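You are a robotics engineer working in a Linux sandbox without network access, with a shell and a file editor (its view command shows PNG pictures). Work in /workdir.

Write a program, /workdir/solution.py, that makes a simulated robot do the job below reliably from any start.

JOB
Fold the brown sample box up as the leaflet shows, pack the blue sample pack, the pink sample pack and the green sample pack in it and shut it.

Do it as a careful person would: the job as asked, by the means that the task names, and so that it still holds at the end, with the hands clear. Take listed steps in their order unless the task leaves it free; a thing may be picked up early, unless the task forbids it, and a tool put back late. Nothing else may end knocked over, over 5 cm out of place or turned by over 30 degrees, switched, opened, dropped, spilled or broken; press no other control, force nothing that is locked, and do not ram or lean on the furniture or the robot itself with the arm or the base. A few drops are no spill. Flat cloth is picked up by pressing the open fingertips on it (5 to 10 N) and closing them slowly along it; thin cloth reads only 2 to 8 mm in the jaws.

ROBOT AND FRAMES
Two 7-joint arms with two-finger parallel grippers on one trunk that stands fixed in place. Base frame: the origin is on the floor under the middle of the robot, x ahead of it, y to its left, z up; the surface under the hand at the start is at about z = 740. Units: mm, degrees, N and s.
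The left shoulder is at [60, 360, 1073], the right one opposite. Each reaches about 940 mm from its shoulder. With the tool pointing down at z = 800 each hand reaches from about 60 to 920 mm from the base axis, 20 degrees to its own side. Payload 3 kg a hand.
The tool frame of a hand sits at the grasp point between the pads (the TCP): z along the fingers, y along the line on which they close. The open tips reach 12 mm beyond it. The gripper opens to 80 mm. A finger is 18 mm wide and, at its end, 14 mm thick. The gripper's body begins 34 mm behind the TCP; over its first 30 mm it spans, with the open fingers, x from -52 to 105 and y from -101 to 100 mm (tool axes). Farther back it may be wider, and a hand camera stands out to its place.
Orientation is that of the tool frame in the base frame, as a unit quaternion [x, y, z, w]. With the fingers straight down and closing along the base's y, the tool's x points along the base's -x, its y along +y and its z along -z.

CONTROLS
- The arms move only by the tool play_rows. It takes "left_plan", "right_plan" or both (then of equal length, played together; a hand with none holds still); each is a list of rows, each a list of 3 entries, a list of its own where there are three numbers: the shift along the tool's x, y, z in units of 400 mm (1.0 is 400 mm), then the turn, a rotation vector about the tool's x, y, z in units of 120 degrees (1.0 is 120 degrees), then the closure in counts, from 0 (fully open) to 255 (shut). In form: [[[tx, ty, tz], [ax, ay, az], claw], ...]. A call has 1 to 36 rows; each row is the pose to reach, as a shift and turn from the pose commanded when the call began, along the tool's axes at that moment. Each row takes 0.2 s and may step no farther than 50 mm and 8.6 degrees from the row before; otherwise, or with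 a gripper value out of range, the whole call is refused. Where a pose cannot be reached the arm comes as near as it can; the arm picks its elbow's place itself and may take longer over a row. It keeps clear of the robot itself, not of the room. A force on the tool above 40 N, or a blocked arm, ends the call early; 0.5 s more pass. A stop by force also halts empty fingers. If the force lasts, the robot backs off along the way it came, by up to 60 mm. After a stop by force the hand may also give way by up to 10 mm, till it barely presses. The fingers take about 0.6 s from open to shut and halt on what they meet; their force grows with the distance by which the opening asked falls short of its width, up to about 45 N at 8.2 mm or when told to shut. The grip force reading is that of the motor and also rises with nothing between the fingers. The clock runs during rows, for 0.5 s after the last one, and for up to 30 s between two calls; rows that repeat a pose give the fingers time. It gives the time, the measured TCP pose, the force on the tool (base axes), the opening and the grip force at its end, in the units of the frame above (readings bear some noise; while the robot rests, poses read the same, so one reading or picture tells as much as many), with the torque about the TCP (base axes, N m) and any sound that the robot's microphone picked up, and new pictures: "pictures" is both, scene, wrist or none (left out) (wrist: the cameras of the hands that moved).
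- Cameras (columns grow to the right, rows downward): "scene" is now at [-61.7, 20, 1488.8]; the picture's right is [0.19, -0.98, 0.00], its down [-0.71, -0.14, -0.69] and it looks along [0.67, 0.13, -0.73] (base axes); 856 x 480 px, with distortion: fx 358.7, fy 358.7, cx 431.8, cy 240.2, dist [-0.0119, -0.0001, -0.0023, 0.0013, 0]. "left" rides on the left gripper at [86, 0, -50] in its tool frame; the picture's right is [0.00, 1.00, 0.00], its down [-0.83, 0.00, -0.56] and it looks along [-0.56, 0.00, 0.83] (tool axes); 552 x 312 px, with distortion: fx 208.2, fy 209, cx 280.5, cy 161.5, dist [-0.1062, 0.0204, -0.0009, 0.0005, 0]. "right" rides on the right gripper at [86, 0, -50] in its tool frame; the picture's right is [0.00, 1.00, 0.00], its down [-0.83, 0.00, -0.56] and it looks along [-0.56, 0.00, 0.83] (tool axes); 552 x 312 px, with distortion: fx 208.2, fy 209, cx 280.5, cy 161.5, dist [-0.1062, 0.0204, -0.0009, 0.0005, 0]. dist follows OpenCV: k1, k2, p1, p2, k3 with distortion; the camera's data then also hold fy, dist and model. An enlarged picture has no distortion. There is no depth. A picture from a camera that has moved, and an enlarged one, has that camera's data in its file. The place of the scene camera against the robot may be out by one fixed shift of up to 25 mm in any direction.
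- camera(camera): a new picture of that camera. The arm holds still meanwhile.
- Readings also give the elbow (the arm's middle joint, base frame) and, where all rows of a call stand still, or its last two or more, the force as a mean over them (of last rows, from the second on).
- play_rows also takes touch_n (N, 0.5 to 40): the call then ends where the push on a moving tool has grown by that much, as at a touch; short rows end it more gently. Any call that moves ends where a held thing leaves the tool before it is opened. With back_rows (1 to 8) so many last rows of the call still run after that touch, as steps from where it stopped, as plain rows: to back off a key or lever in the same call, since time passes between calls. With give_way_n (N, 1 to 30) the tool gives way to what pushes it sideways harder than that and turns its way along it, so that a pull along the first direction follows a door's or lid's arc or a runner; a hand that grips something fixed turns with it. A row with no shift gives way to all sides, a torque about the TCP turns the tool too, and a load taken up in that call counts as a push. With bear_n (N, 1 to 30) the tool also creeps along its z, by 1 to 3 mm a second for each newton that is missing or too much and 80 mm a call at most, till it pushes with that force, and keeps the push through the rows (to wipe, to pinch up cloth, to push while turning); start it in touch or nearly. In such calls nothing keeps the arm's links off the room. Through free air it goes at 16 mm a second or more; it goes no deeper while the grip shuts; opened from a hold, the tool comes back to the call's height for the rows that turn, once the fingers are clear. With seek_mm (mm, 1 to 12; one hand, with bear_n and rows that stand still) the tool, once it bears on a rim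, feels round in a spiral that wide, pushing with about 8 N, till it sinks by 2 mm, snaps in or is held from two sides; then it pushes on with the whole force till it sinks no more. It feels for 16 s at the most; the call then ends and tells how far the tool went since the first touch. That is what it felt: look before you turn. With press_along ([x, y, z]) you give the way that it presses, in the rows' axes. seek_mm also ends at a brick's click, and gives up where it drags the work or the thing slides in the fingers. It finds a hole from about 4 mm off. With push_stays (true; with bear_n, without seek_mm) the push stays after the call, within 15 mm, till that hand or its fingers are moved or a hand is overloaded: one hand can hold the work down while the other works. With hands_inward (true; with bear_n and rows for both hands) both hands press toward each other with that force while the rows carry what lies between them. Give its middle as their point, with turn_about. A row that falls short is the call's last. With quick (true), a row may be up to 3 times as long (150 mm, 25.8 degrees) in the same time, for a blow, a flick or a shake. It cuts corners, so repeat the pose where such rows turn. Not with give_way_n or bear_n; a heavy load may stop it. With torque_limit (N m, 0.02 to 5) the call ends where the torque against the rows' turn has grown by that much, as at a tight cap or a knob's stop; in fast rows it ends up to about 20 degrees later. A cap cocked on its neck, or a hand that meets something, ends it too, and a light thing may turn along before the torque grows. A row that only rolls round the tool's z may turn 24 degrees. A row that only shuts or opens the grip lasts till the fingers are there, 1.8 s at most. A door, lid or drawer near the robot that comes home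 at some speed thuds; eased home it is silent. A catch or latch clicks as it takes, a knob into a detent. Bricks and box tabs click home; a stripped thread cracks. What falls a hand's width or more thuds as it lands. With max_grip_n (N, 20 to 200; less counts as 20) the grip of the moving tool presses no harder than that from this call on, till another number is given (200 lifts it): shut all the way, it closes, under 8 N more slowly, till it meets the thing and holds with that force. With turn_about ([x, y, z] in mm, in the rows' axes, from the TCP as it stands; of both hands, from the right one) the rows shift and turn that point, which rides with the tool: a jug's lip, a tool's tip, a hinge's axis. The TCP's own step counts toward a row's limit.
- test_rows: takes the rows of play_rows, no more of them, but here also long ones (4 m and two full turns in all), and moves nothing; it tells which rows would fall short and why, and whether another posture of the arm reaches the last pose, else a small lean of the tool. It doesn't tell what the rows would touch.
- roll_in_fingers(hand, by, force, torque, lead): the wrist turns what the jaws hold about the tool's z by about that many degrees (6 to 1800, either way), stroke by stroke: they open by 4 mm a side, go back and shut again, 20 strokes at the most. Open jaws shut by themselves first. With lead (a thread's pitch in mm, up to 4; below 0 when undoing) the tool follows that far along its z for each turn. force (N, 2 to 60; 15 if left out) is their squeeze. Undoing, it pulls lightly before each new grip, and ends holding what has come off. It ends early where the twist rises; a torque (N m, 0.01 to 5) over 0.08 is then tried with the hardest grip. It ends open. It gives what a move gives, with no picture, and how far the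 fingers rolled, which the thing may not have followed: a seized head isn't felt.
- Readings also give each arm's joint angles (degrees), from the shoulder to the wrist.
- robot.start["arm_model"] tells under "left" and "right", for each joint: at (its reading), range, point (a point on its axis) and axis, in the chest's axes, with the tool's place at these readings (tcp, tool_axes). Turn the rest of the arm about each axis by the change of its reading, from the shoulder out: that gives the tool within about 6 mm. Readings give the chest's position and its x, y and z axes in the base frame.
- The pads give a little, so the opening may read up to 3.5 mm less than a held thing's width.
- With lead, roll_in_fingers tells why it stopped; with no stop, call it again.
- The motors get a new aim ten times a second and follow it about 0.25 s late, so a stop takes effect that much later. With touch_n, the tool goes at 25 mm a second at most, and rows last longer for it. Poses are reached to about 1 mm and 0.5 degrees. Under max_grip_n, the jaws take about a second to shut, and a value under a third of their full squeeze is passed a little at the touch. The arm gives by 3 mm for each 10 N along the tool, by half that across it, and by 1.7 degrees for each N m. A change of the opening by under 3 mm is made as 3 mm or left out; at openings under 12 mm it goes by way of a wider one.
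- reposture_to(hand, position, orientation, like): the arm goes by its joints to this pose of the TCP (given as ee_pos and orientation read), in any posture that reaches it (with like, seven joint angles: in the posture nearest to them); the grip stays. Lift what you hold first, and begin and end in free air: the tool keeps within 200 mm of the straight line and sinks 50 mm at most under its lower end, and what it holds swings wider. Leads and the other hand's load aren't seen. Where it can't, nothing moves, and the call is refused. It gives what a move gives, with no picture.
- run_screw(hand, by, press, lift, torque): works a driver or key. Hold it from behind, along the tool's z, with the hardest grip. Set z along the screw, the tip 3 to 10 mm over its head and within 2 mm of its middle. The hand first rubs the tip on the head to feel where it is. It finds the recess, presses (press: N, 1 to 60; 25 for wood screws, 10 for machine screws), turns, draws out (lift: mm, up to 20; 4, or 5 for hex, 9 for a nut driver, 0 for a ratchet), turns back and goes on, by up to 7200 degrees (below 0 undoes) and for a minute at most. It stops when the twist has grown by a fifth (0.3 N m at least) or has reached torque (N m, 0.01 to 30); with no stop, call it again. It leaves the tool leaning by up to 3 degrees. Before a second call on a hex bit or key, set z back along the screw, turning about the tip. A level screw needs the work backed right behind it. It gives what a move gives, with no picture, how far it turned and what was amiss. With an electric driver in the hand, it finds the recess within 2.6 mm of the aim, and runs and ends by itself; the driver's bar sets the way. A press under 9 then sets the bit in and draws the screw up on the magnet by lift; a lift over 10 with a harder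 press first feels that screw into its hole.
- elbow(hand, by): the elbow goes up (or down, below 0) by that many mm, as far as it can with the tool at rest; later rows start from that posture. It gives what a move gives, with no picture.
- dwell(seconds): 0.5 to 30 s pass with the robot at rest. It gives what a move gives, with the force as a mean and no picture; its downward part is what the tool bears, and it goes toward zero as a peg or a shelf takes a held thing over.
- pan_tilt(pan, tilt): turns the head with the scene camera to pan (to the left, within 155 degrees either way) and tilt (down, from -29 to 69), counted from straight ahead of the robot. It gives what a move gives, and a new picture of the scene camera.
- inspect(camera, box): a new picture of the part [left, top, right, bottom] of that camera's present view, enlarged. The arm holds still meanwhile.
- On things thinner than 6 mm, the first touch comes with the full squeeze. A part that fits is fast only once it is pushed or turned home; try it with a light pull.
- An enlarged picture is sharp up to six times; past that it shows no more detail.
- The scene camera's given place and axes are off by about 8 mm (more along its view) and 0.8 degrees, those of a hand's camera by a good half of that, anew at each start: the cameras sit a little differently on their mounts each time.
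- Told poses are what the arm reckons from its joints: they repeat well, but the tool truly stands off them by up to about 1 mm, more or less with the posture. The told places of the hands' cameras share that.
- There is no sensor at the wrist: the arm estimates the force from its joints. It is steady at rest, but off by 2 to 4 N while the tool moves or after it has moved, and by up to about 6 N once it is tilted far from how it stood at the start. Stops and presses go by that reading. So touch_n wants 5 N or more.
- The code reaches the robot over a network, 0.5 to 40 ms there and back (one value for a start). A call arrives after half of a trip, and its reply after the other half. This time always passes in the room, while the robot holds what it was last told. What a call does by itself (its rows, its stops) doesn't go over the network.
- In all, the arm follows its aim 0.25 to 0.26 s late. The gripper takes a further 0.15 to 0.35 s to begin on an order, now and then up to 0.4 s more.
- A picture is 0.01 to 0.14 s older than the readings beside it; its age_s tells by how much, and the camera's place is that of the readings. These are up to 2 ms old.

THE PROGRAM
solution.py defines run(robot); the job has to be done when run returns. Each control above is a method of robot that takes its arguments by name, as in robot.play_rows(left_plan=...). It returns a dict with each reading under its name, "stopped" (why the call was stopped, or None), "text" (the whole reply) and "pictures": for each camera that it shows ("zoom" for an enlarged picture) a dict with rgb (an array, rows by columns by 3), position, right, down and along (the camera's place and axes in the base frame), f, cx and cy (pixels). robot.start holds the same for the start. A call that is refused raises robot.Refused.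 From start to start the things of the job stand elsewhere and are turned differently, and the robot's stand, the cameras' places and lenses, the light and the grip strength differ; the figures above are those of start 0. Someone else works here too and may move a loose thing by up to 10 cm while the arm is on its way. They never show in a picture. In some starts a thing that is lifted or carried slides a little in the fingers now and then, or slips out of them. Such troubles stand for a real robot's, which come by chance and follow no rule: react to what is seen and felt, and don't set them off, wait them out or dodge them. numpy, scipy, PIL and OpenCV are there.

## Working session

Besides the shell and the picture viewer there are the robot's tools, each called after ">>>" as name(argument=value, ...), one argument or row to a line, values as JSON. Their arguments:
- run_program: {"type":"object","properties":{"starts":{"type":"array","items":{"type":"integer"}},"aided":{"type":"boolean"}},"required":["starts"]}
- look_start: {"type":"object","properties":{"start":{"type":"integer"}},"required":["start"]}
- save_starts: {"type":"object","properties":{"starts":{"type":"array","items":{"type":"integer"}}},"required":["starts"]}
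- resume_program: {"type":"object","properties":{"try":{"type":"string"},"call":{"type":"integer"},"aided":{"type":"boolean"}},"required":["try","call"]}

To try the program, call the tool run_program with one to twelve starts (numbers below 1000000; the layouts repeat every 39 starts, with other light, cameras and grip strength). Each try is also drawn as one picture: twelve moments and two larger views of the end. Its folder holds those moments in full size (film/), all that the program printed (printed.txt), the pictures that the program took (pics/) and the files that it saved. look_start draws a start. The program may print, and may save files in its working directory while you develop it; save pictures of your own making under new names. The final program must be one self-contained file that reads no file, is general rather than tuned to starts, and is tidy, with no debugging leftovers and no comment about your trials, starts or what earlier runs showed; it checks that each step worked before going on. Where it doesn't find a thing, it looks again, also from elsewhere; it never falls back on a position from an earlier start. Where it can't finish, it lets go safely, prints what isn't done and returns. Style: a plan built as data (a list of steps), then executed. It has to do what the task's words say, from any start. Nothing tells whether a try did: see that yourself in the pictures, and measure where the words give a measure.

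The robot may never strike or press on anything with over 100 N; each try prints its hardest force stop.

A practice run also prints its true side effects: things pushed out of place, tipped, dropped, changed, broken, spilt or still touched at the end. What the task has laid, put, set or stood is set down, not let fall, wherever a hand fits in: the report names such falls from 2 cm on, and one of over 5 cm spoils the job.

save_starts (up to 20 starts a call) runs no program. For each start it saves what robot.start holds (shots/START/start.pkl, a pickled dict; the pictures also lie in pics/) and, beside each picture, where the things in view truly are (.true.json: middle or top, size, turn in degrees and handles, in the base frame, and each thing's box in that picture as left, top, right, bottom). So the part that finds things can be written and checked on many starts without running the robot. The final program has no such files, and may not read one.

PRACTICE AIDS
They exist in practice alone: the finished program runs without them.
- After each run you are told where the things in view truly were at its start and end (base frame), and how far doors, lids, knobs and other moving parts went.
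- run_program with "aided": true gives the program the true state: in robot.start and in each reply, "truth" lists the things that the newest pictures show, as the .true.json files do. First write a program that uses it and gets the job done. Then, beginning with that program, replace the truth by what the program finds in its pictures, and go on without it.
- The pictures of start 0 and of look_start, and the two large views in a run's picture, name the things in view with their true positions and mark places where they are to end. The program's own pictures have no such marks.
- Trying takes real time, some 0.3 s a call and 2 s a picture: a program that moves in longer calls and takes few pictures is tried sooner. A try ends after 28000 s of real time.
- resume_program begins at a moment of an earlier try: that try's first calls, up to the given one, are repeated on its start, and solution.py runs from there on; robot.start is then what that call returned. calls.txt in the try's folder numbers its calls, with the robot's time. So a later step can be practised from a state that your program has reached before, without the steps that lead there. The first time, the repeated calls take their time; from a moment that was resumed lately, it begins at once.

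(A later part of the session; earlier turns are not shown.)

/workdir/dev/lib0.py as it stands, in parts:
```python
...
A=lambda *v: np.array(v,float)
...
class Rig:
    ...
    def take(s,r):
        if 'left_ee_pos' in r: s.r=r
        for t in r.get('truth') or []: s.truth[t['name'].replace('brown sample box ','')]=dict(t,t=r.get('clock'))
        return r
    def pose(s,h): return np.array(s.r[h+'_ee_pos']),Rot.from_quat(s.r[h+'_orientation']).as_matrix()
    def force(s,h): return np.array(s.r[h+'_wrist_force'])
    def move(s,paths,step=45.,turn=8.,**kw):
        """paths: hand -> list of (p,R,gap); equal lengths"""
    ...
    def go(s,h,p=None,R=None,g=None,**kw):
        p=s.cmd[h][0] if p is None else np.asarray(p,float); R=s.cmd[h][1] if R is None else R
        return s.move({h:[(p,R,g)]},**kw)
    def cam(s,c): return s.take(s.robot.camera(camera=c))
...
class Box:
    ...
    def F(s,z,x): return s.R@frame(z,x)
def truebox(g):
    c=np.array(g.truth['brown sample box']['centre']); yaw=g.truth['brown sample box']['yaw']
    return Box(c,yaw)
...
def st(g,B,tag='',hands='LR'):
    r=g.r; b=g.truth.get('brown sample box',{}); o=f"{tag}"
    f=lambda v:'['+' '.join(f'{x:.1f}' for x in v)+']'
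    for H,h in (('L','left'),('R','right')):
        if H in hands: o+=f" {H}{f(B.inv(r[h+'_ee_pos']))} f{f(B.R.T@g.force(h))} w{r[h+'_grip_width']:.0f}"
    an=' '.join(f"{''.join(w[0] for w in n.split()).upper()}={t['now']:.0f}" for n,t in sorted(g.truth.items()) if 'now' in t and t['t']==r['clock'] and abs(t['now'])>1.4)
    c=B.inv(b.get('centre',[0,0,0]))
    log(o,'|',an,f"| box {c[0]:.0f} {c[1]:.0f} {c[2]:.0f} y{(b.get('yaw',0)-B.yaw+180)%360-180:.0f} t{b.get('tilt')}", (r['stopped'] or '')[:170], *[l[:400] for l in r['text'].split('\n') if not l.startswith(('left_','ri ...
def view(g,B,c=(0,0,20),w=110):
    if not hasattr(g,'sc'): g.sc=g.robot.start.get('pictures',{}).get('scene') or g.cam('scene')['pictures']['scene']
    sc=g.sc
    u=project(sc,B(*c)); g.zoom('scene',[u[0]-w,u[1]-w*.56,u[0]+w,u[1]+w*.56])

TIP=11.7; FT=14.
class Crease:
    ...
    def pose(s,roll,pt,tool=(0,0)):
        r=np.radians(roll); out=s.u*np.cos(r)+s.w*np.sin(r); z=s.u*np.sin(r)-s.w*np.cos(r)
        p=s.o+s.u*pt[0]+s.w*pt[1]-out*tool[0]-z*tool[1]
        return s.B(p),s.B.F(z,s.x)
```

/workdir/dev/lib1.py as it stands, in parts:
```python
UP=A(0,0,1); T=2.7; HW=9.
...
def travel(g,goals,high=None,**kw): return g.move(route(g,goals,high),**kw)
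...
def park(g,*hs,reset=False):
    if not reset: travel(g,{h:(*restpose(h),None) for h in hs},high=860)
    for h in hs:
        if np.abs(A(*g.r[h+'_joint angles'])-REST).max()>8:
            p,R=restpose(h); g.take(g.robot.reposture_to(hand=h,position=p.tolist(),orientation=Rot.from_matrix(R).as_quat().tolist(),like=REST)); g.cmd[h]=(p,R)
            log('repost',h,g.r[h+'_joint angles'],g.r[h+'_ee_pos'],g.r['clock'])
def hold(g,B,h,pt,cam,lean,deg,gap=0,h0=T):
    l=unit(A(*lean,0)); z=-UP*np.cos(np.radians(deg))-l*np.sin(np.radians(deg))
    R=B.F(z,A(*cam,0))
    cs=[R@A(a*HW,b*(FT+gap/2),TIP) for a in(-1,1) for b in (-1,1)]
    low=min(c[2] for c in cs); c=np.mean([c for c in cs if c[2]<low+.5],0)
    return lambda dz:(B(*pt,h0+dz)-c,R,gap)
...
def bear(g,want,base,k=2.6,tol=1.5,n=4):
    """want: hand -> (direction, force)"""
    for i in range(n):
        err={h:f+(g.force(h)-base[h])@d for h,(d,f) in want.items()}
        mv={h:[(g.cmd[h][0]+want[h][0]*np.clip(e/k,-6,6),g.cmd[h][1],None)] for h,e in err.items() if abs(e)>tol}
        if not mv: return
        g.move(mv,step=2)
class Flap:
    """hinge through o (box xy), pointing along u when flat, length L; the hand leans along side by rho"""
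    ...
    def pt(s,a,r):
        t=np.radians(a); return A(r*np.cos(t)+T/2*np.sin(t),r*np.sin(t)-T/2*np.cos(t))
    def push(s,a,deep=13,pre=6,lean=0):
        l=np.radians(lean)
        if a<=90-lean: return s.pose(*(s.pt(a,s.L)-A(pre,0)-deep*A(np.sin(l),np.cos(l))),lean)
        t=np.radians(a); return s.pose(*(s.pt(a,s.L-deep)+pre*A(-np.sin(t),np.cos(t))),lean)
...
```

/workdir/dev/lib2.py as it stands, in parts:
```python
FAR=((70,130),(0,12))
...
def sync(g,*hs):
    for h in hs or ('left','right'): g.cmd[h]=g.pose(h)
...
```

View /workdir/runs/038_start30/pics/211_zoom.png

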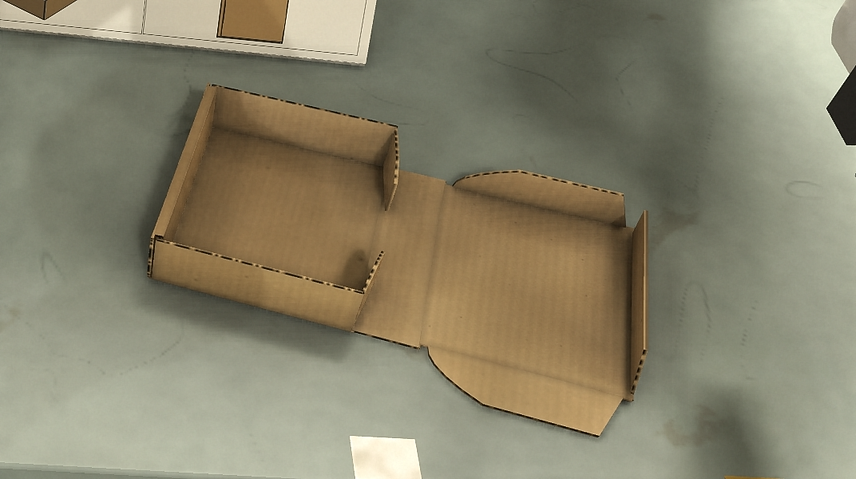

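```bash
cd /workdir; cat > dev/e20.py <<'E'
def run(robot):
    g=Rig(robot); g.cam('scene'); B=truebox(g); st(g,B)
    hl,hh='left','right'; L=39.5; u=A(1,0); side=A(0,-1); U=B.R@A(*u,0); sync(g)
    H=hold(g,B,hh,(-45,215),-u,-side,12); F=Flap(B,(87,205),u,L,side,12)
    travel(g,{hh:H(6),hl:F.pose(L+5,4)},high=850)
    base={h:g.force(h) for h in (hl,hh)}; st(g,B,'hover')
    g.move({hh:[H(-7)]},step=4)
    bear(g,{hh:(-UP,25)},base)
    for trial,(pre,z,top) in enumerate([(4,-1,15),(6,-1,15),(8,-1,15),(10,-1,15),(6,0,15),(8,0,15),(8,.7,15),(8,-2,15),(8,-1,48)]):
        B=truebox(g); F=Flap(B,(87,205),u,L,side,12)
        g.move({hl:[F.pose(L+5,6),F.pose(L+5,z)]},step=4); st(g,B,f'T{trial} pre{pre} z{z}','L')
        g.move({hl:[F.pose(L-pre,z)]},step=3); st(g,B,'  in')
        p,R=g.cmd[hl]; rows=[]
        for a in range(3,top+1,3):
            q=F.pt(a,L-pre)-F.pt(0,L-pre); rows.append((p+U*q[0]+UP*q[1],R,0))
            if a in (15,30,39,48): g.move({hl:rows}); rows=[]; st(g,B,f'  a{a}','L')
        g.go(hl,g.cmd[hl][0]+U*(pre+10),step=6); st(g,B,'  off','L')
E
./mk e20
```

```text
(no output)
```

>>> resume_program(
  try="038_start30",
  call=167,
  aided=true,
)

```text
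start 30: the program ran to its end; ended at 411 s after 44 calls; force stops 0; side effects: sample box lid is still touched; sample box flap is still touched; picture: runs/039_start30/film.png
truly, at the start (base frame, mm): brown sample box middle [572.0, -144.0, 741.0], turned 167.0 degrees; blue sample pack middle [436.0, 266.0, 749.0], turned 95.0 degrees; brown sample box inside top [572.0, -146.0, 743.0], turned 167.0 degrees; pink sample pack middle [534.0, 167.0, 749.0], turned -6.0 degrees; green sample pack middle [673.0, 184.0, 749.0], turned -93.0 degrees; brown sample box right side middle [459.0, -119.0, 741.0], turned to 0.0 degrees (shut 90.0, open 0.0); brown sample box back wall middle [549.0, -248.0, 741.0], turned to -0.0 degrees (shut 90.0, open 0.0); brown sample box right back ear middle [436.0, -221.0, 741.0], turned to 0.0 degrees (shut 90.0, open 0.0); brown sample box front wall middle [596.0, -41.0, 741.0], turned to -0.0 degrees (shut 90.0, open 0.0); brown sample box right front ear middle [483.0, -14.0, 741.0], turned to -0.0 degrees (shut 90.0, open 0.0); brown sample box left side middle [685.0, -170.0, 741.0], turned to 0.0 degrees (shut 90.0, open 0.0); brown sample box wall top middle [602.0, -15.0, 741.0], turned to -0.0 degrees (shut 90.0, open 0.0); brown sample box left back ear middle [662.0, -273.0, 741.0], turned to 0.0 degrees (shut 90.0, open 0.0); brown sample box lid middle [527.0, -346.0, 741.0], turned to 0.0 degrees (shut 90.0, open 0.0); brown sample box right lid wing middle [423.0, -325.0, 741.0], turned to 0.0 degrees (shut 90.0, open 0.0); brown sample box inner wall middle [608.0, 12.0, 741.0], turned to 0.0 degrees (shut 90.0, open 0.0)
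truly, at the end (base frame, mm): brown sample box middle [582.0, -154.0, 742.0], turned 164.0 degrees; blue sample pack middle [436.0, 266.0, 749.0], turned 95.0 degrees; pink sample pack middle [534.0, 167.0, 749.0], turned -6.0 degrees; green sample pack middle [673.0, 184.0, 749.0], turned -93.0 degrees; brown sample box left lid wing middle [607.0, -379.0, 760.0], turned to 97.1 degrees (shut 90.0, open 0.0); brown sample box lid middle [526.0, -353.0, 741.0], turned to -0.1 degrees (shut 90.0, open 0.0); brown sample box right lid wing middle [425.0, -327.0, 746.0], turned to 12.7 degrees (shut 90.0, open 0.0); brown sample box lid flap middle [507.0, -422.0, 760.0], turned to 103.8 degrees (shut 90.0, open 0.0); brown sample box back wall middle [554.0, -256.0, 742.0], turned to -0.0 degrees (shut 90.0, open 0.0); brown sample box left back ear middle [623.0, -251.0, 766.0], turned to 80.6 degrees (shut 90.0, open 0.0); brown sample box right back ear middle [497.0, -216.0, 766.0], turned to 79.9 degrees (shut 90.0, open 0.0); brown sample box left side middle [671.0, -179.0, 766.0], turned to 88.9 degrees (shut 90.0, open 0.0); brown sample box right side middle [494.0, -129.0, 766.0], turned to 88.9 degrees (shut 90.0, open 0.0); brown sample box inner wall middle [603.0, -82.0, 767.0], turned to 94.3 degrees (shut 90.0, open 0.0); brown sample box wall top middle [604.0, -79.0, 790.0], turned to 84.8 degrees (shut 90.0, open 0.0); brown sample box front wall middle [604.0, -75.0, 766.0], turned to 89.4 degrees (shut 90.0, open 0.0)
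truly, parts that move: brown sample box right side turns from 90 (shut) to 0 (open) degrees: 0 at the start, 0 to 89 on the way, 88.9 at the end; brown sample box back wall turns from 90 (shut) to 0 (open) degrees: -0 at the start, -0.1 to -0 on the way, -0 at the end; brown sample box right back ear turns from 90 (shut) to 0 (open) degrees: 0 at the start, 0 to 80 on the way, 79.9 at the end; brown sample box front wall turns from 90 (shut) to 0 (open) degrees: -0 at the start, -0 to 89.4 on the way, 89.4 at the end; brown sample box right front ear turns from 90 (shut) to 0 (open) degrees: -0 at the start, -0 to -0 on the way, -0 at the end; brown sample box left side turns from 90 (shut) to 0 (open) degrees: 0 at the start, 0 to 89 on the way, 88.9 at the end; brown sample box wall top turns from 90 (shut) to 0 (open) degrees: -0 at the start, -0 to 85 on the way, 84.8 at the end; brown sample box left back ear turns from 90 (shut) to 0 (open) degrees: 0 at the start, 0 to 80.7 on the way, 80.6 at the end
```

```bash
cd /workdir; ./L | sed -E 's/ (IW|LBE|LLW|LS|LF|RBE|RS|WT|RFE|LFE|FW)=[-0-9]+//g'
```

```text
 L[286.7 -596.0 190.0] f[-0.8 0.6 0.5] w0 R[10.7 365.3 191.8] f[-1.0 -0.5 0.6] w0 |  | box 0 0 2 y0 t0  taken
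hover L[145.5 213.3 21.2] f[-0.6 1.0 -0.8] w0 R[-43.9 205.1 22.2] f[0.8 2.2 -0.5] w0 | | box 0 0 2 y0 t0 
T0 pre4 z-1 L[145.8 212.4 15.5] f[1.1 -0.6 -1.7] w0 | | box 0 0 2 y0 t0 
  in L[138.0 212.5 16.0] f[5.8 -3.9 -0.9] w0 R[-44.7 203.1 17.0] f[2.5 -2.1 23.8] w0 | | box 0 0 2 y0 t0 
  a15 L[135.7 212.7 25.2] f[0.3 0.6 -0.4] w0 | | box 0 0 2 y0 t0 
  off L[150.2 212.2 25.7] f[0.8 -0.8 -1.3] w0 | | box 0 0 2 y0 t0 
T1 pre6 z-1 L[146.5 213.0 16.1] f[0.1 0.7 -0.5] w0 | | box 0 0 2 y0 t0 
  in L[137.6 213.0 15.7] f[6.2 -0.8 -0.3] w0 R[-44.9 203.3 16.9] f[2.3 -1.7 24.0] w0 | | box 0 0 2 y0 t0 
  a15 L[136.6 213.0 22.9] f[3.8 -1.4 -4.4] w0 | RLW=10 | box 0 0 2 y0 t0 
  off L[150.2 212.6 24.5] f[-0.3 -0.7 -1.8] w0 | | box 0 0 2 y0 t0 
T2 pre8 z-1 L[146.1 212.8 15.9] f[0.2 0.5 -0.7] w0 | | box 0 0 2 y0 t0 
  in L[136.7 213.1 16.4] f[9.2 -1.6 2.4] w0 R[-45.4 203.7 16.9] f[0.8 -1.2 23.6] w0 | | box -0 1 2 y0 t0 
  a15 L[136.2 213.2 21.7] f[6.4 -1.3 -3.6] w0 | RLW=8 | box -0 1 2 y0 t0 
  off L[150.4 212.4 23.7] f[0.3 0.6 -4.1] w0 | | box -0 1 2 y0 t0 
T3 pre10 z-1 L[145.8 213.4 15.6] f[-2.0 0.1 -0.9] w0 | | box 0 0 2 y0 t0 
  in L[130.1 212.1 17.1] f[-2.8 -0.3 -0.2] w0 R[-45.6 203.1 16.9] f[-0.2 -0.6 24.0] w0 | | box -1 -0 2 y0 t0 
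  a15 L[130.4 212.6 23.5] f[-0.6 1.2 -0.3] w0 | | box -1 -0 2 y0 t0 
  off L[150.0 212.5 23.9] f[-0.9 0.8 -0.6] w0 | | box -1 -0 2 y0 t0 
T4 pre6 z0 L[146.1 212.4 17.1] f[-0.5 1.8 -1.2] w0 | | box 0 0 2 y0 t0 
  in L[134.4 213.0 17.2] f[-0.8 0.2 0.1] w0 R[-44.6 203.4 16.9] f[0.2 -0.0 23.8] w0 | | box 0 0 2 y0 t0 
  a15 L[134.8 212.9 25.8] f[-0.7 -0.0 -2.1] w0 | | box 0 0 2 y0 t0 
  off L[150.3 213.0 26.0] f[-1.2 -1.1 -1.5] w0 | | box 0 0 2 y0 t0 
T5 pre8 z0 L[146.2 212.6 17.2] f[-1.6 -0.0 -1.9] w0 | | box 0 0 2 y0 t0 
  in L[133.4 212.8 17.5] f[0.1 0.1 -1.1] w0 R[-44.6 203.4 16.9] f[0.2 -0.4 24.0] w0 | | box 0 0 2 y0 t0 
  a15 L[131.8 212.9 25.5] f[-0.3 -0.5 -0.9] w0 | | box 0 0 2 y0 t0 
  off L[149.6 212.6 25.6] f[-0.2 0.8 -1.1] w0 | | box 0 0 2 y0 t0 
T6 pre8 z0.7 L[145.9 213.4 18.0] f[0.3 -0.4 -1.0] w0 | | box 0 0 2 y0 t0 
  in L[133.5 212.7 17.9] f[-1.0 -0.4 -1.1] w0 R[-44.6 203.4 16.8] f[0.3 -0.1 23.9] w0 | | box 0 0 2 y0 t0 
  a15 L[132.7 213.4 26.0] f[0.4 0.9 -1.6] w0 | | box 0 0 2 y0 t0 
  off L[150.5 212.6 26.0] f[-1.5 1.2 -0.9] w0 | | box 0 0 2 y0 t0 
T7 pre8 z-2 L[145.7 213.2 15.4] f[-0.8 -0.6 -2.6] w0 | | box 0 0 2 y0 t0 
  in L[137.1 213.3 15.8] f[10.6 -5.2 3.2] w0 R[-44.7 203.5 16.7] f[-0.3 0.0 23.2] w0 | | box -0 1 2 y0 t0 
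  a15 L[136.6 213.5 20.7] f[8.6 -3.8 -1.7] w0 | RLW=7 | box -0 1 2 y0 t0 
  off L[150.1 213.0 23.7] f[-1.8 -0.3 1.4] w0 | | box -0 1 2 y0 t0 
T8 pre8 z-1 L[145.7 213.0 16.3] f[-0.8 -0.2 -0.5] w0 | | box 0 0 2 y0 t0 
  in L[137.0 213.6 15.9] f[9.4 -2.3 3.4] w0 R[-44.7 202.6 16.7] f[-1.1 0.1 22.9] w0 | | box 0 0 2 y0 t0 
  a15 L[136.8 213.8 21.0] f[8.6 -0.0 -1.8] w0 | RLW=8 | box 0 0 2 y0 t0 
  a30 L[134.0 213.7 29.5] f[8.9 -2.8 -2.2] w0 | RLW=20 | box 0 0 2 y0 t0 
  a39 L[131.4 213.6 34.0] f[9.9 -4.4 -0.8] w0 | RLW=28 | box 0 0 2 y0 t0 
  a48 L[128.5 213.8 38.5] f[8.9 -4.8 -0.5] w0 | RLW=36 | box 0 0 2 y0 t0 
  off L[141.3 212.7 40.2] f[-0.9 0.0 -3.3] w0 | RLW=13 | box 0 0 2 y0 t0 
```

```bash
cd /workdir; cat >> dev/lib2.py <<'E'

def crease(g,hl,hh,o,u,L,hp,side,top,rho=12,hdeg=12,pre=8,first=60,press=24,wait=5,hcam=None,hlean=None,cuts=(),lean=((40,90),(0,20))):
    B=truebox(g); u=A(*u); side=A(*side); U=B.R@A(*u,0); sync(g)
    H=hold(g,B,hh,hp,-u if hcam is None else hcam,-side if hlean is None else hlean,hdeg); F=Flap(B,o,u,L,side,rho)
    travel(g,{hh:H(6),hl:F.pose(L+5,4)},high=850)
    base={h:g.force(h) for h in (hl,hh)}
    g.move({hh:[H(-8)],hl:[F.pose(L+5,-3)]},step=4)
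    bear(g,{hh:(-UP,press)},base); st(g,B,'down',hl[0].upper())
    g.move({hl:[F.pose(L-pre,-3)]},step=3); st(g,B,'in')
    p,R=g.cmd[hl]; rows=[]
    for a in range(3,first+1,3):
        q=F.pt(a,L-pre)-F.pt(0,L-pre); rows.append((p+U*q[0]+UP*(q[1]+min(a/3,4)),R,0))
    g.move({hl:rows}); st(g,B,f'first',hl[0].upper())
    a0=15
    g.move({hl:[F.pose(*(F.pt(first-15,L)+A(10,4))),F.pose(L+8,F.pt(a0,L)[1]),F.pose(L+5,max(0,F.pt(a0,L)[1]-13))]},step=10); st(g,B,'again',hl[0].upper())
    rows=[]
    for a in [*range(a0,top,5),top]:
        rows.append(F.push(a,pre=np.interp(a,[60,120],[6,2]),lean=np.interp(a,*lean)))
        if a in cuts: g.move({hl:rows}); rows=[]; st(g,B,f'b{a}',hl[0].upper())
    if rows: g.move({hl:rows})
    g.take(g.robot.dwell(seconds=wait)); st(g,B,'top')
    back=[F.push(a,pre=0,lean=np.interp(a,*lean)) for a in np.linspace(top,top*.55,6)]
    g.move({hl:back+[(back[-1][0]+UP*50,back[-1][1],0)],hh:[(*g.cmd[hh],0)]*6+[H(70)]}); st(g,B,'off','')
D2=lambda a:A(np.cos(np.radians(a)),np.sin(np.radians(a)))
def lidpt(a,b,s,off=0):
    """(y,z) on the lid at s from its hinge; off: out of its outer face"""
    return A(81.6,T/2)+48*D2(a)+s*D2(a+b)+off*D2(a+b-90)
def yz(B,x,pt,tau,gap,cam=1,k=0):
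    """tip middle at pt; tau>0: body leans to +y; k: shift along the closing axis toward +y"""
    t=np.radians(tau); z=A(0,-np.sin(t),-np.cos(t)); o=A(0,np.cos(t),-np.sin(t))
    return B(A(x,*pt)+o*k-z*TIP),B.F(z,A(cam,0,0)),gap
E
cat > dev/e21.py <<'E'
def run(robot):
    g=Rig(robot); g.cam('scene'); B=truebox(g); st(g,B)
    crease(g,'left','right',(87,205),(1,0),39.5,(-45,190),(0,-1),130)
    park(g,'left','right'); g.cam('scene'); B=truebox(g); st(g,B,'wing')
    c=g.truth['lid flap']['now']
    fl=lambda a,r:lidpt(a,0,153)+r*D2(a+c)
    travel(g,{'left':yz(B,0,(-78.2,30),-10,30,-1),'right':yz(B,0,fl(0,20),0,30,-1)},high=850)
    g.move({'left':[yz(B,0,(-78.2,30),-10,0,-1)],'right':[yz(B,0,fl(0,20),0,0,-1)]}); st(g,B,'pinch')
    for top in (15,30,45):
        g.move({'right':[yz(B,0,fl(a,20),-a*.6,0,-1) for a in np.linspace(top-15,top,4)[1:]]},step=15); st(g,B,f'a{top}')
    g.take(g.robot.dwell(seconds=2))
    g.move({'right':[yz(B,0,fl(a,20),-a*.6,0,-1) for a in (40,30,22)]},step=15)
    g.move({'right':[yz(B,0,fl(22,20),-13,30,-1)]*3+[yz(B,0,fl(22,60),-13,30,-1)]}); st(g,B,'rel'); view(g,B,(0,110,20),120)
E
./mk e21
```

```text
(no output)
```

>>> resume_program(
  try="038_start30",
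  call=167,
  aided=true,
)

```text
start 30: the program ran to its end; ended at 396 s after 25 calls; force stops 0; side effects: sample box front is still touched; sample box inner is still touched; sample box flap is still touched; picture: runs/040_start30/film.png
truly, at the start (base frame, mm): brown sample box middle [572.0, -144.0, 741.0], turned 167.0 degrees; blue sample pack middle [436.0, 266.0, 749.0], turned 95.0 degrees; brown sample box inside top [572.0, -146.0, 743.0], turned 167.0 degrees; pink sample pack middle [534.0, 167.0, 749.0], turned -6.0 degrees; green sample pack middle [673.0, 184.0, 749.0], turned -93.0 degrees; brown sample box right side middle [459.0, -119.0, 741.0], turned to 0.0 degrees (shut 90.0, open 0.0); brown sample box back wall middle [549.0, -248.0, 741.0], turned to -0.0 degrees (shut 90.0, open 0.0); brown sample box right back ear middle [436.0, -221.0, 741.0], turned to 0.0 degrees (shut 90.0, open 0.0); brown sample box front wall middle [596.0, -41.0, 741.0], turned to -0.0 degrees (shut 90.0, open 0.0); brown sample box right front ear middle [483.0, -14.0, 741.0], turned to -0.0 degrees (shut 90.0, open 0.0); brown sample box left side middle [685.0, -170.0, 741.0], turned to 0.0 degrees (shut 90.0, open 0.0); brown sample box wall top middle [602.0, -15.0, 741.0], turned to -0.0 degrees (shut 90.0, open 0.0); brown sample box left back ear middle [662.0, -273.0, 741.0], turned to 0.0 degrees (shut 90.0, open 0.0); brown sample box lid middle [527.0, -346.0, 741.0], turned to 0.0 degrees (shut 90.0, open 0.0); brown sample box right lid wing middle [423.0, -325.0, 741.0], turned to 0.0 degrees (shut 90.0, open 0.0); brown sample box inner wall middle [608.0, 12.0, 741.0], turned to 0.0 degrees (shut 90.0, open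 0.0)
truly, at the end (base frame, mm): brown sample box middle [660.0, -97.0, 754.0], turned 149.0 degrees; blue sample pack middle [436.0, 266.0, 749.0], turned 95.0 degrees; brown sample box inside top [659.0, -98.0, 756.0], turned 149.0 degrees; pink sample pack middle [534.0, 167.0, 749.0], turned -6.0 degrees; green sample pack middle [673.0, 184.0, 749.0], turned -93.0 degrees; brown sample box wall top middle [703.0, -24.0, 790.0], turned to 84.0 degrees (shut 90.0, open 0.0); brown sample box inner wall middle [700.0, -30.0, 767.0], turned to 96.5 degrees (shut 90.0, open 0.0); brown sample box front wall middle [703.0, -24.0, 765.0], turned to 89.5 degrees (shut 90.0, open 0.0); brown sample box lid flap middle [524.0, -322.0, 855.0], turned to 79.7 degrees (shut 90.0, open 0.0); brown sample box lid middle [558.0, -267.0, 804.0], turned to 17.7 degrees (shut 90.0, open 0.0); brown sample box left lid wing middle [633.0, -306.0, 822.0], turned to 97.0 degrees (shut 90.0, open 0.0); brown sample box right side middle [583.0, -46.0, 778.0], turned to 88.9 degrees (shut 90.0, open 0.0); brown sample box left side middle [740.0, -141.0, 778.0], turned to 88.9 degrees (shut 90.0, open 0.0); brown sample box right lid wing middle [466.0, -215.0, 806.0], turned to 0.9 degrees (shut 90.0, open 0.0); brown sample box left back ear middle [675.0, -197.0, 790.0], turned to 80.5 degrees (shut 90.0, open 0.0); brown sample box right back ear middle [563.0, -130.0, 790.0], turned to 80.1 degrees (shut 90.0, open 0.0)
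truly, parts that move: brown sample box right side turns from 90 (shut) to 0 (open) degrees: 0 at the start, 0 to 88.9 on the way, 88.9 at the end; brown sample box back wall turns from 90 (shut) to 0 (open) degrees: -0 at the start, -0 to -0 on the way, -0 at the end; brown sample box right back ear turns from 90 (shut) to 0 (open) degrees: 0 at the start, 0 to 80.3 on the way, 80.1 at the end; brown sample box front wall turns from 90 (shut) to 0 (open) degrees: -0 at the start, -0 to 89.5 on the way, 89.5 at the end; brown sample box right front ear turns from 90 (shut) to 0 (open) degrees: -0 at the start, -0 to -0 on the way, -0 at the end; brown sample box left side turns from 90 (shut) to 0 (open) degrees: 0 at the start, 0 to 88.9 on the way, 88.9 at the end; brown sample box wall top turns from 90 (shut) to 0 (open) degrees: -0 at the start, -0 to 84.9 on the way, 84 at the end; brown sample box left back ear turns from 90 (shut) to 0 (open) degrees: 0 at the start, 0 to 80.6 on the way, 80.5 at the end
```

```bash
cd /workdir; ./L | sed -E 's/ (IW|LS|RS|WT|RFE|LFE|FW)=[-0-9]+//g'; tail -2 runs/040*/calls.txt
```

```text
 L[286.7 -596.0 190.0] f[-0.8 0.6 0.5] w0 R[10.7 365.3 191.8] f[-1.0 -0.5 0.6] w0 |  | box 0 0 2 y0 t0  taken
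down L[145.9 212.3 14.4] f[-0.2 0.4 1.2] w0 | LBE=81 LLW=97 LF=104 RBE=80 | box 0 0 2 y0 t0 
in L[138.5 215.2 14.7] f[1.0 -1.1 -2.3] w0 R[-47.9 181.4 16.8] f[7.5 -4.1 29.2] w0 | LBE=81 LLW=97 LF=98 RBE=80 | box 0 0 2 y0 t0  the left wrist leant on something, up to 30 N
first L[140.4 217.2 16.0] f[-0.1 0.1 0.4] w0 | LBE=81 LLW=97 LF=97 RBE=80 | box -2 2 1 y0 t0 stopped in row 1 (left hand): the arm was blocked (hand on the other arm); the commanded pose is now the measured one the left wrist leant on 
again L[141.3 218.3 14.4] f[0.3 1.0 -0.7] w0 | LBE=81 LLW=97 LF=97 RBE=80 | box -1 2 2 y0 t0 stopped in row 2 (left hand): the arm was blocked (arm near the other arm); the commanded pose is now the measured one the left wrist leant on
top L[140.5 217.9 14.5] f[1.1 0.6 -0.7] w0 R[-48.8 182.2 17.0] f[-1.3 0.8 -1.0] w0 | LBE=81 LLW=97 LF=96 RBE=80 | box -1 2 1 y0 t0  hardest press of base, trunk or arm so far: 40 N stops so far: 2
off | LBE=81 LLW=97 LF=96 RBE=80 | box -9 0 1 y1 t0 stopped in row 10 (left hand): the arm was blocked (arm near the other arm); the commanded pose is now the measured one right hand out of reach, approached as far as the arm can: row 
repost left [-115.7, 49.1, 95.9, 144.2, -59.1, 60.9, -67.3] [470.3, 500.4, 930.0] 375.2
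repost right [-115.8, 48.7, 95.9, 144.2, -58.9, 60.5, -67.5] [470.2, -500.3, 930.0] 377.1
wing L[469.3 -411.1 190.0] f[-0.4 -0.3 0.9] w0 R[-45.7 446.5 190.0] f[-1.8 0.8 1.3] w0 |  | box 0 0 1 y0 t0  hardest press of base, trunk or arm so far: 40 N stops so far: 3
pinch L[0.4 -80.9 41.4] f[0.9 -1.5 -1.1] w10 R[0.5 283.7 32.9] f[-0.4 3.8 0.0] w3 | LBE=80 LLW=97 L=-6 LF=94 | box -0 2 14 y0 t9  hardest press of base, trunk or arm so far: 40 N stops so far: 3
a15 L[-0.1 -84.2 41.7] f[0.8 -6.8 0.2] w10 R[0.2 271.7 84.3] f[-1.1 8.9 0.2] w3 | LBE=80 LLW=97 L=5 LF=85 | box -0 -1 11 y0 t7  hardest press of base, trunk or arm so far: 40 N stops so far: 3
a30 L[-0.2 -83.1 41.9] f[0.4 -4.8 -0.5] w10 R[0.8 244.2 130.7] f[-0.6 6.9 4.1] w3 | LBE=80 LLW=97 L=21 LF=73 | box 0 -2 7 y0 t4  hardest press of base, trunk or arm so far: 40 N stops so far: 3
a45 L[-0.3 -81.1 41.8] f[0.6 -2.0 0.6] w10 R[0.3 205.4 169.0] f[0.1 2.2 2.2] w3 | LBE=80 LLW=97 L=41 LF=61 | box 0 0 8 y0 t5  hardest press of base, trunk or arm so far: 40 N stops so far: 3
rel L[-0.1 -80.1 41.6] f[-0.8 0.7 -1.4] w10 R[-0.1 244.8 144.3] f[0.3 2.0 -0.6] w30 | LBE=80 LLW=97 L=18 LF=80 | box -1 3 14 y0 t9  hardest press of base, trunk or arm so far: 40 N stops so far: 3
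191 396.0 s play_rows
192 396.0 s inspect
```

```bash
cd /workdir; ls runs/040_start30/film; cat arm.py; sed -n 165,175p runs/040_start30/calls.txt; cat dev/e12.py
```

```text
00_348s.png
01_348s.png
02_348s.png
03_348s.png
04_348s.png
05_348s.png
06_367s.png
07_367s.png
08_377s.png
09_377s.png
10_396s.png
11_396s.png
import numpy as np,pickle
from scipy.spatial.transform import Rotation as Rot
from scipy.optimize import least_squares
np.set_printoptions(precision=1,suppress=True,linewidth=200)
M=pickle.load(open('shots/10/start.pkl','rb'))['arm_model']; CH=np.array([0,0,1073.])
def fk(h,q):
    m=M[h]; R=np.eye(3); t=CH.copy(); pts=[];axs=[]
    for i in range(7):
        a=np.array(m['axis'][i]); p=np.array(m['point'][i]); pts.append(R@p+t); axs.append(R@a)
        Ri=Rot.from_rotvec(a*np.radians(q[i]-m['at'][i])).as_matrix(); t=t+R@(p-Ri@p); R=R@Ri
    return R@m['tcp']+t,R@np.array(m['tool_axes']).T,np.array(pts),np.array(axs)
def swivel(h,q):
    p,R,P,X=fk(h,q); d=P[4]-P[0]; d/=np.linalg.norm(d); e=P[3]-P[0]; e-=d*(e@d)
    up=np.array([0,0,1.])-d*d[2]; up/=np.linalg.norm(up); out=np.cross(up,d)*(1 if h=='left' else -1)
    return np.degrees(np.arctan2(e@out,e@up))
def ik(h,p,R,sw,q0):
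    def f(q):
        a,b,_,_=fk(h,q); return np.r_[a-p,Rot.from_matrix(b@R.T).as_rotvec()*200,(swivel(h,q)-sw)*.3]
    lo,hi=np.array(M[h]['range']).T
    r=least_squares(f,np.clip(q0,lo+1,hi-1),bounds=(lo,hi)); return r.x,np.linalg.norm(r.fun[:6])
def track(h,q,p,R,n=25):
    q=np.array(q,float); p0,R0,_,_=fk(h,q); rv=Rot.from_matrix(R@R0.T).as_rotvec()
    for k in list(np.arange(1,n+1)/n)+[1]*3:
        a,b,P,X=fk(h,q); J=np.vstack([np.cross(X,a-P).T,X.T*200])
        e=np.r_[p0+(p-p0)*k-a,Rot.from_matrix(Rot.from_rotvec(rv*k).as_matrix()@R0@b.T).as_rotvec()*200]
        q+=np.degrees(J.T@np.linalg.solve(J@J.T+25*np.eye(6),e))
    return q
if __name__=='__main__':
    D=np.diag([-1.,1,-1]); Z=lambda a:Rot.from_euler('z',a,degrees=True).as_matrix()
    print(fk('right',[133.1,-58.6,-102.0,115.8,-65.0,67.5,-119.7])[0],swivel('right',[133.1,-58.6,-102.0,115.8,-65.0,67.5,-119.7]),swivel('right',[54.4,-46.0,-76.8,152.5,-56.2,57.4,-37.8]))
    print(track('right',[54.4,-46.0,-76.8,152.5,-56.2,57.4,-37.8],np.array([600,-150,900.]),Z(180)@D))
    for sw in (25,35,45,55):
        q,e=ik('right',np.array([470,-500,930.]),Z(90)@D,sw,[-100,45,90,150,-50,55,-60]); print(sw,q,e)
        for p,y in (((600,-100,755),180),((780,-100,755),180),((400,-100,755),0),((550,-330,755),90),((550,100,755),90)):
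            q2=track('right',q,np.array(p,float),Z(y)@D); print('    ',p,q2,round(swivel('right',q2)),fk('right',q2)[2][3])
165 344.3 s play_rows
166 348.4 s reposture_to
167 347.5 s camera
168 347.6 s camera
169 353.5 s play_rows
170 354.9 s play_rows
171 355.8 s play_rows
172 356.6 s play_rows
173 358.1 s play_rows
174 359.4 s play_rows
175 360.6 s play_rows
import re
def margin(g,goals,h):
    P=route(g,goals,900); o='left' if h=='right' else 'right'
    n=len(P[h]); d=unit(goals[o][0]-goals[h][0]); 
    P[h][n-2]=(P[h][n-2][0]-d*80,*P[h][n-2][1:]); P[h][n-1]=(P[h][n-1][0]-d*80,*P[h][n-1][1:])
    for k in range(1,21): P[h].append((goals[h][0]+d*(k*10-80),*goals[h][1:])); P[o].append(goals[o])
    t=g.test(P)['text']
    m=re.search(r'row (\d+)',t)
    return (10*(int(m.group(1))-n)-80 if m else None),t
def run(robot):
    g=Rig(robot)
    park(g,'left','right',reset=True)
    first=True
    for c in ((572,-144),(520,-30),(660,-30)):
      B=Box(c,180)
      for sgn,hl,hh in ((1,'left','right'),(-1,'right','left')):
        for rho,hdeg,lean in ((12,12,0),(12,22,0),(12,12,20),(0,12,20),(0,0,20),(0,0,30)):
            F=Flap(B,(91.5*sgn,-20*sgn),(sgn,0),48.1,(0,-sgn),rho); H=hold(g,B,hh,(-35*sgn,20*sgn),(-sgn,0),(0,sgn),hdeg)
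            m,t=margin(g,{hl:F.push(140,pre=2,lean=lean),hh:H(0)},hl)
            log(c,hl,rho,hdeg,lean,m,t[:600] if first else re.findall(r'row \d+[^;]*',t)[:1]); first=False
```

View /workdir/runs/040_start30/film.png

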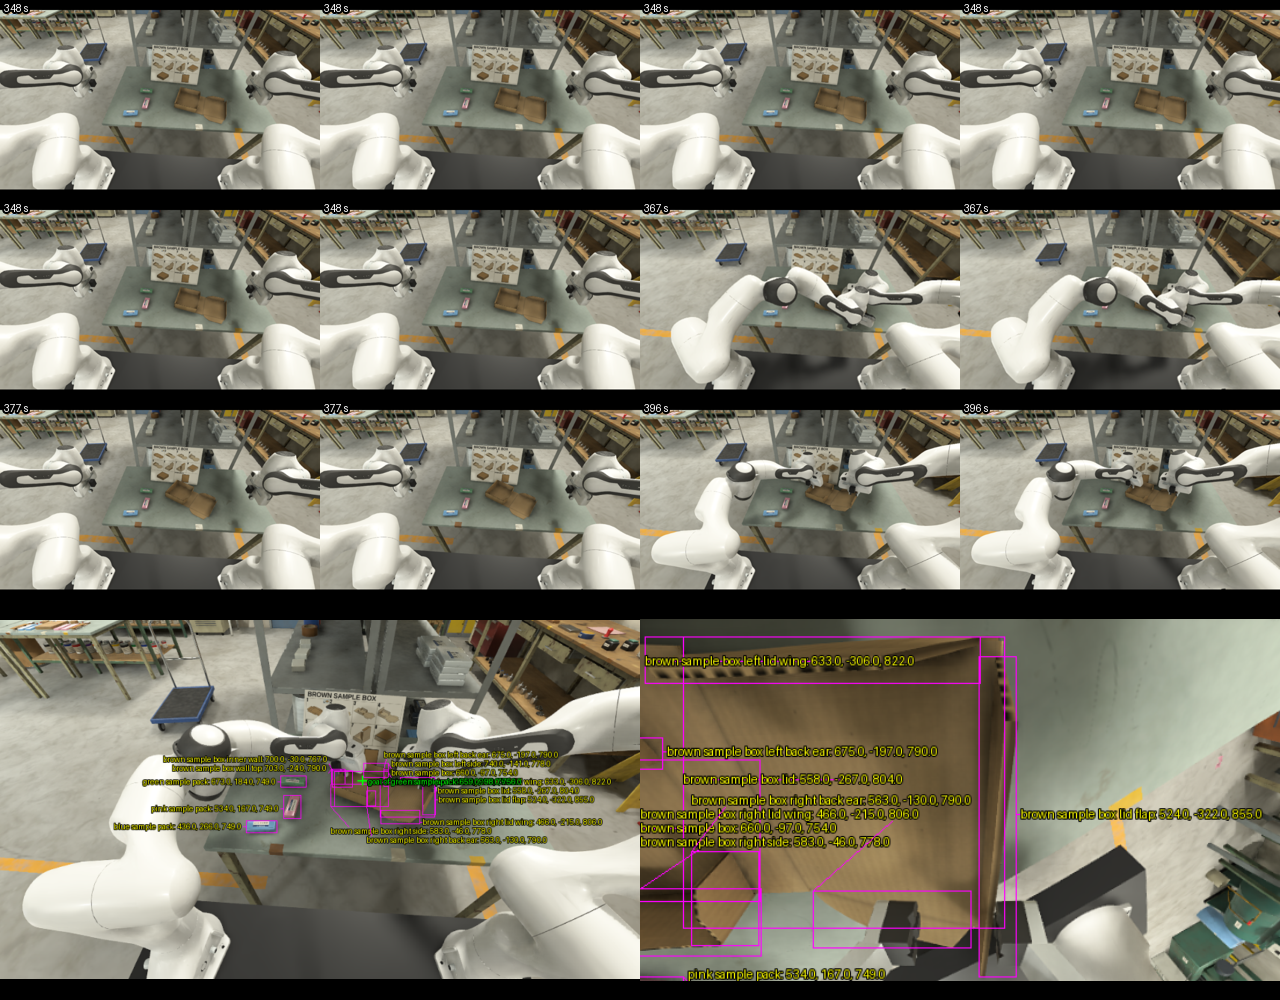

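```bash
cd /workdir; cat > dev/e22.py <<'E'
def earpush(B,sx,e,rho=40,off=0,z=25):
    t=np.radians(e); d=A(-sx*np.sin(t),np.cos(t)); m=A(sx*np.cos(t),np.sin(t))
    c=A(sx*91.5,78.2)+rho*d+(T/2+off)*m+A(-sx*FT,HW)
    return B(*c,z+TIP),B.F(-UP,(0,1,0)),0
def run(robot):
    g=Rig(robot); g.cam('scene'); B=truebox(g); st(g,B)
    H=hold(g,B,'left',(0,-55),(0,-1),(0,-1),10)
    travel(g,{'left':H(6),'right':earpush(B,-1,80,off=8)},high=850); base={'left':g.force('left')}
    g.move({'left':[H(-7)]},step=4); bear(g,{'left':(-UP,20)},base)
    for sx,w in ((-1,.5),(1,30)):
        travel(g,{'right':earpush(B,sx,80,off=8)},high=820)
        g.move({'right':[earpush(B,sx,e) for e in range(80,151,10)]}); st(g,B,'top','R')
        g.take(g.robot.dwell(seconds=w)); st(g,B,'held','R')
        g.move({'right':[earpush(B,sx,e) for e in range(150,69,-10)]}); st(g,B,'back','R')
        g.take(g.robot.dwell(seconds=20)); st(g,B,'later','R')
        g.move({'right':[earpush(B,sx,e) for e in range(80,151,10)]+[earpush(B,sx,e) for e in range(150,69,-10)]}); st(g,B,'again','R')
    park(g,'left','right'); g.cam('scene'); st(g,B,'ears')
    crease(g,'left','right',(87,188),(1,0),39.5,(-45,265),(0,-1),130)
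    crease(g,'right','left',(-87,250),(-1,0),39.5,(35,170),(0,1),130,lean=FAR)
    park(g,'left','right')
    crease(g,'right','left',(0,282.6),(0,1),39.4,(0,170),(1,0),170,rho=0,hlean=(0,-1),hdeg=12,lean=((40,90),(0,15)))
    park(g,'left','right'); g.cam('scene'); st(g,B,'end')
    view(g,truebox(g),(0,110,20),120)
E
./mk e22
```

```text
(no output)
```

>>> resume_program(
  try="037_start30",
  call=120,
  aided=true,
)

```text
start 30: the program ran to its end; ended at 447 s after 57 calls; force stops 0; side effects: none; picture: runs/041_start30/film.png
truly, at the start (base frame, mm): brown sample box middle [572.0, -144.0, 741.0], turned 167.0 degrees; blue sample pack middle [436.0, 266.0, 749.0], turned 95.0 degrees; brown sample box inside top [572.0, -146.0, 743.0], turned 167.0 degrees; pink sample pack middle [534.0, 167.0, 749.0], turned -6.0 degrees; green sample pack middle [673.0, 184.0, 749.0], turned -93.0 degrees; brown sample box right side middle [459.0, -119.0, 741.0], turned to 0.0 degrees (shut 90.0, open 0.0); brown sample box back wall middle [549.0, -248.0, 741.0], turned to -0.0 degrees (shut 90.0, open 0.0); brown sample box right back ear middle [436.0, -221.0, 741.0], turned to 0.0 degrees (shut 90.0, open 0.0); brown sample box front wall middle [596.0, -41.0, 741.0], turned to -0.0 degrees (shut 90.0, open 0.0); brown sample box right front ear middle [483.0, -14.0, 741.0], turned to -0.0 degrees (shut 90.0, open 0.0); brown sample box left side middle [685.0, -170.0, 741.0], turned to 0.0 degrees (shut 90.0, open 0.0); brown sample box wall top middle [602.0, -15.0, 741.0], turned to -0.0 degrees (shut 90.0, open 0.0); brown sample box left back ear middle [662.0, -273.0, 741.0], turned to 0.0 degrees (shut 90.0, open 0.0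); brown sample box lid middle [527.0, -346.0, 741.0], turned to 0.0 degrees (shut 90.0, open 0.0); brown sample box right lid wing middle [423.0, -325.0, 741.0], turned to 0.0 degrees (shut 90.0, open 0.0); brown sample box inner wall middle [608.0, 12.0, 741.0], turned to 0.0 degrees (shut 90.0, open 0.0)
truly, at the end (base frame, mm): brown sample box middle [581.0, -152.0, 742.0], turned 164.0 degrees; blue sample pack middle [436.0, 266.0, 749.0], turned 95.0 degrees; brown sample box inside top [581.0, -154.0, 743.0], turned 164.0 degrees; pink sample pack middle [534.0, 167.0, 749.0], turned -6.0 degrees; green sample pack middle [673.0, 184.0, 749.0], turned -93.0 degrees; brown sample box lid flap middle [503.0, -422.0, 761.0], turned to 95.5 degrees (shut 90.0, open 0.0); brown sample box lid middle [523.0, -351.0, 741.0], turned to 0.0 degrees (shut 90.0, open 0.0); brown sample box left lid wing middle [611.0, -379.0, 759.0], turned to 73.5 degrees (shut 90.0, open 0.0); brown sample box right lid wing middle [421.0, -324.0, 742.0], turned to 0.3 degrees (shut 90.0, open 0.0); brown sample box back wall middle [552.0, -254.0, 742.0], turned to -0.0 degrees (shut 90.0, open 0.0); brown sample box left back ear middle [621.0, -248.0, 766.0], turned to 85.0 degrees (shut 90.0, open 0.0); brown sample box right back ear middle [497.0, -207.0, 766.0], turned to 95.3 degrees (shut 90.0, open 0.0); brown sample box right side middle [493.0, -127.0, 766.0], turned to 89.1 degrees (shut 90.0, open 0.0); brown sample box left side middle [669.0, -178.0, 766.0], turned to 88.9 degrees (shut 90.0, open 0.0)
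truly, parts that move: brown sample box right side turns from 90 (shut) to 0 (open) degrees: 0 at the start, 0 to 89.3 on the way, 89.1 at the end; brown sample box back wall turns from 90 (shut) to 0 (open) degrees: -0 at the start, -0.1 to -0 on the way, -0 at the end; brown sample box right back ear turns from 90 (shut) to 0 (open) degrees: 0 at the start, 0 to 158.9 on the way, 95.3 at the end; brown sample box front wall turns from 90 (shut) to 0 (open) degrees: -0 at the start, -0 to 89.4 on the way, 89.4 at the end; brown sample box right front ear turns from 90 (shut) to 0 (open) degrees: -0 at the start, -0 to -0 on the way, -0 at the end; brown sample box left side turns from 90 (shut) to 0 (open) degrees: 0 at the start, 0 to 89 on the way, 88.9 at the end; brown sample box wall top turns from 90 (shut) to 0 (open) degrees: -0 at the start, -0 to 85 on the way, 84.8 at the end; brown sample box left back ear turns from 90 (shut) to 0 (open) degrees: 0 at the start, 0 to 148.4 on the way, 85 at the end
```

```bash
cd /workdir; ./L | sed -E 's/ (IW|LS|RS|WT|RFE|LFE|FW)=[-0-9]+//g'; tail -2 runs/041*/calls.txt
```

```text
 L[269.4 -599.7 191.8] f[-0.3 0.4 -1.2] w0 R[11.1 365.9 191.0] f[-0.1 0.2 1.4] w30 |  | box 0 0 2 y0 t0  taken
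top R[-54.4 53.4 36.2] f[1.9 2.4 0.5] w0 | LBE=148 RBE=80 | box -1 1 1 y0 t0 
held R[-54.3 53.5 36.2] f[2.2 2.1 0.3] w0 | LBE=148 RBE=80 | box -1 1 1 y0 t0 
back R[-38.4 103.0 35.7] f[0.2 0.3 0.1] w0 | LBE=85 RBE=80 | box -1 1 1 y0 t0 
later R[-38.3 102.9 35.7] f[0.0 0.3 0.1] w0 | LBE=85 RBE=80 | box -1 1 1 y0 t0 
again R[-38.0 102.9 35.8] f[0.3 0.8 -0.6] w0 | LBE=85 RBE=80 | box -1 1 1 y0 t0 
top R[57.9 54.2 36.5] f[-2.6 1.3 -0.8] w0 | LBE=85 RBE=159 | box -1 1 1 y0 t0 
held R[58.0 54.3 36.3] f[-2.6 1.4 -0.5] w0 | LBE=85 RBE=159 | box -2 0 1 y0 t0 
back R[42.3 102.8 36.1] f[-0.1 1.4 0.8] w0 | LBE=85 RBE=95 | box -2 0 1 y0 t0 
later R[42.3 102.5 36.1] f[-0.2 1.6 0.9] w0 | LBE=85 RBE=95 | box -2 0 1 y0 t0 
again R[42.3 103.6 36.3] f[-0.1 1.3 0.0] w0 | LBE=85 RBE=95 | box -2 0 1 y0 t0 
ears L[269.4 -599.4 189.1] f[0.8 -1.0 -1.5] w0 R[10.9 367.1 189.8] f[-0.7 0.8 -0.7] w0 |  | box -1 1 1 y0 t0 
down L[143.5 195.5 16.7] f[-0.5 1.0 -2.5] w0 | LBE=85 RBE=95 | box -1 -0 2 y0 t0 
in L[129.6 195.2 16.9] f[-1.1 1.0 1.0] w0 R[-46.6 253.7 15.3] f[-1.6 3.3 19.3] w0 | LBE=85 RBE=95 | box -2 0 2 y0 t0 
first L[115.6 196.1 48.9] f[-0.9 -0.0 -2.1] w0 | LBE=85 RBE=95 | box -2 0 2 y0 t0 
again L[143.3 195.7 19.8] f[-0.4 0.3 -2.5] w0 | LBE=85 RBE=95 | box -2 0 2 y0 t0 
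top L[85.8 195.6 34.6] f[1.5 -0.4 -0.3] w0 R[-46.6 253.6 15.3] f[-1.3 3.3 20.0] w0 | LBE=85 RBE=95 | box -2 0 2 y0 t0 
off | LBE=85 RBE=95 | box -2 0 2 y0 t0 
down R[-143.1 241.9 14.8] f[-2.0 1.3 3.4] w0 | LBE=85 RBE=99 | box -0 1 2 y0 t0 
in L[34.8 183.7 14.8] f[8.9 -4.7 24.4] w0 R[-135.4 244.8 14.9] f[-20.4 4.0 -0.8] w0 | LBE=85 RBE=99 | box -2 3 2 y-1 t0 
first R[-118.1 244.6 48.0] f[-9.9 5.9 3.2] w0 | LBE=85 LLW=57 RBE=99 | box -2 3 2 y-1 t0 
again R[-142.7 243.1 16.1] f[-0.5 0.6 0.1] w0 | LBE=85 LLW=25 RBE=99 | box -2 3 2 y-1 t0 
top L[34.1 184.0 14.9] f[6.2 -1.8 23.1] w0 R[-85.1 243.6 34.2] f[-5.7 1.2 0.6] w0 | LBE=85 LLW=127 RBE=99 | box -3 3 2 y-1 t0 
off | LBE=85 LLW=74 RBE=96 | box -2 1 2 y-1 t0 
repost left [-115.8, 48.6, 96.0, 144.4, -59.1, 60.5, -67.4] [469.9, 500.3, 929.7] 401.4
down R[-9.5 340.7 13.4] f[-0.1 1.8 1.5] w0 | LBE=85 LLW=74 RBE=95 | box -0 1 1 y0 t0 
in L[3.2 171.5 16.1] f[1.9 -4.0 10.2] w0 R[-10.2 332.0 13.6] f[-0.6 12.7 0.8] w0 | LBE=85 LLW=74 RBE=95 | box -2 -2 2 y0 t0 
first R[-10.2 314.9 46.1] f[-0.6 6.6 1.9] w0 | LBE=85 LLW=74 LF=55 RBE=95 | box -2 -2 2 y0 t0 
again R[-9.5 340.9 16.6] f[0.3 1.9 -0.6] w0 | LBE=85 LLW=74 LF=24 RBE=95 | box -2 -2 1 y0 t0 
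top L[2.8 172.3 16.2] f[-1.5 -0.9 7.7] w0 R[-9.9 271.9 19.0] f[-3.5 1.5 3.5] w0 | LBE=85 LLW=74 LF=163 RBE=95 | box -2 -2 2 y0 t0 
off | LBE=85 LLW=74 LF=96 RBE=95 | box -1 -1 2 y0 t0 
repost left [-115.8, 48.8, 96.1, 144.3, -59.2, 60.7, -67.4] [470.0, 500.2, 930.3] 446.8
end L[269.4 -599.9 190.3] f[0.3 0.3 -0.9] w0 R[10.6 366.6 193.6] f[0.1 0.1 0.3] w0 |  | box -7 1 2 y-1 t0 
176 446.9 s camera
177 446.9 s inspect
```

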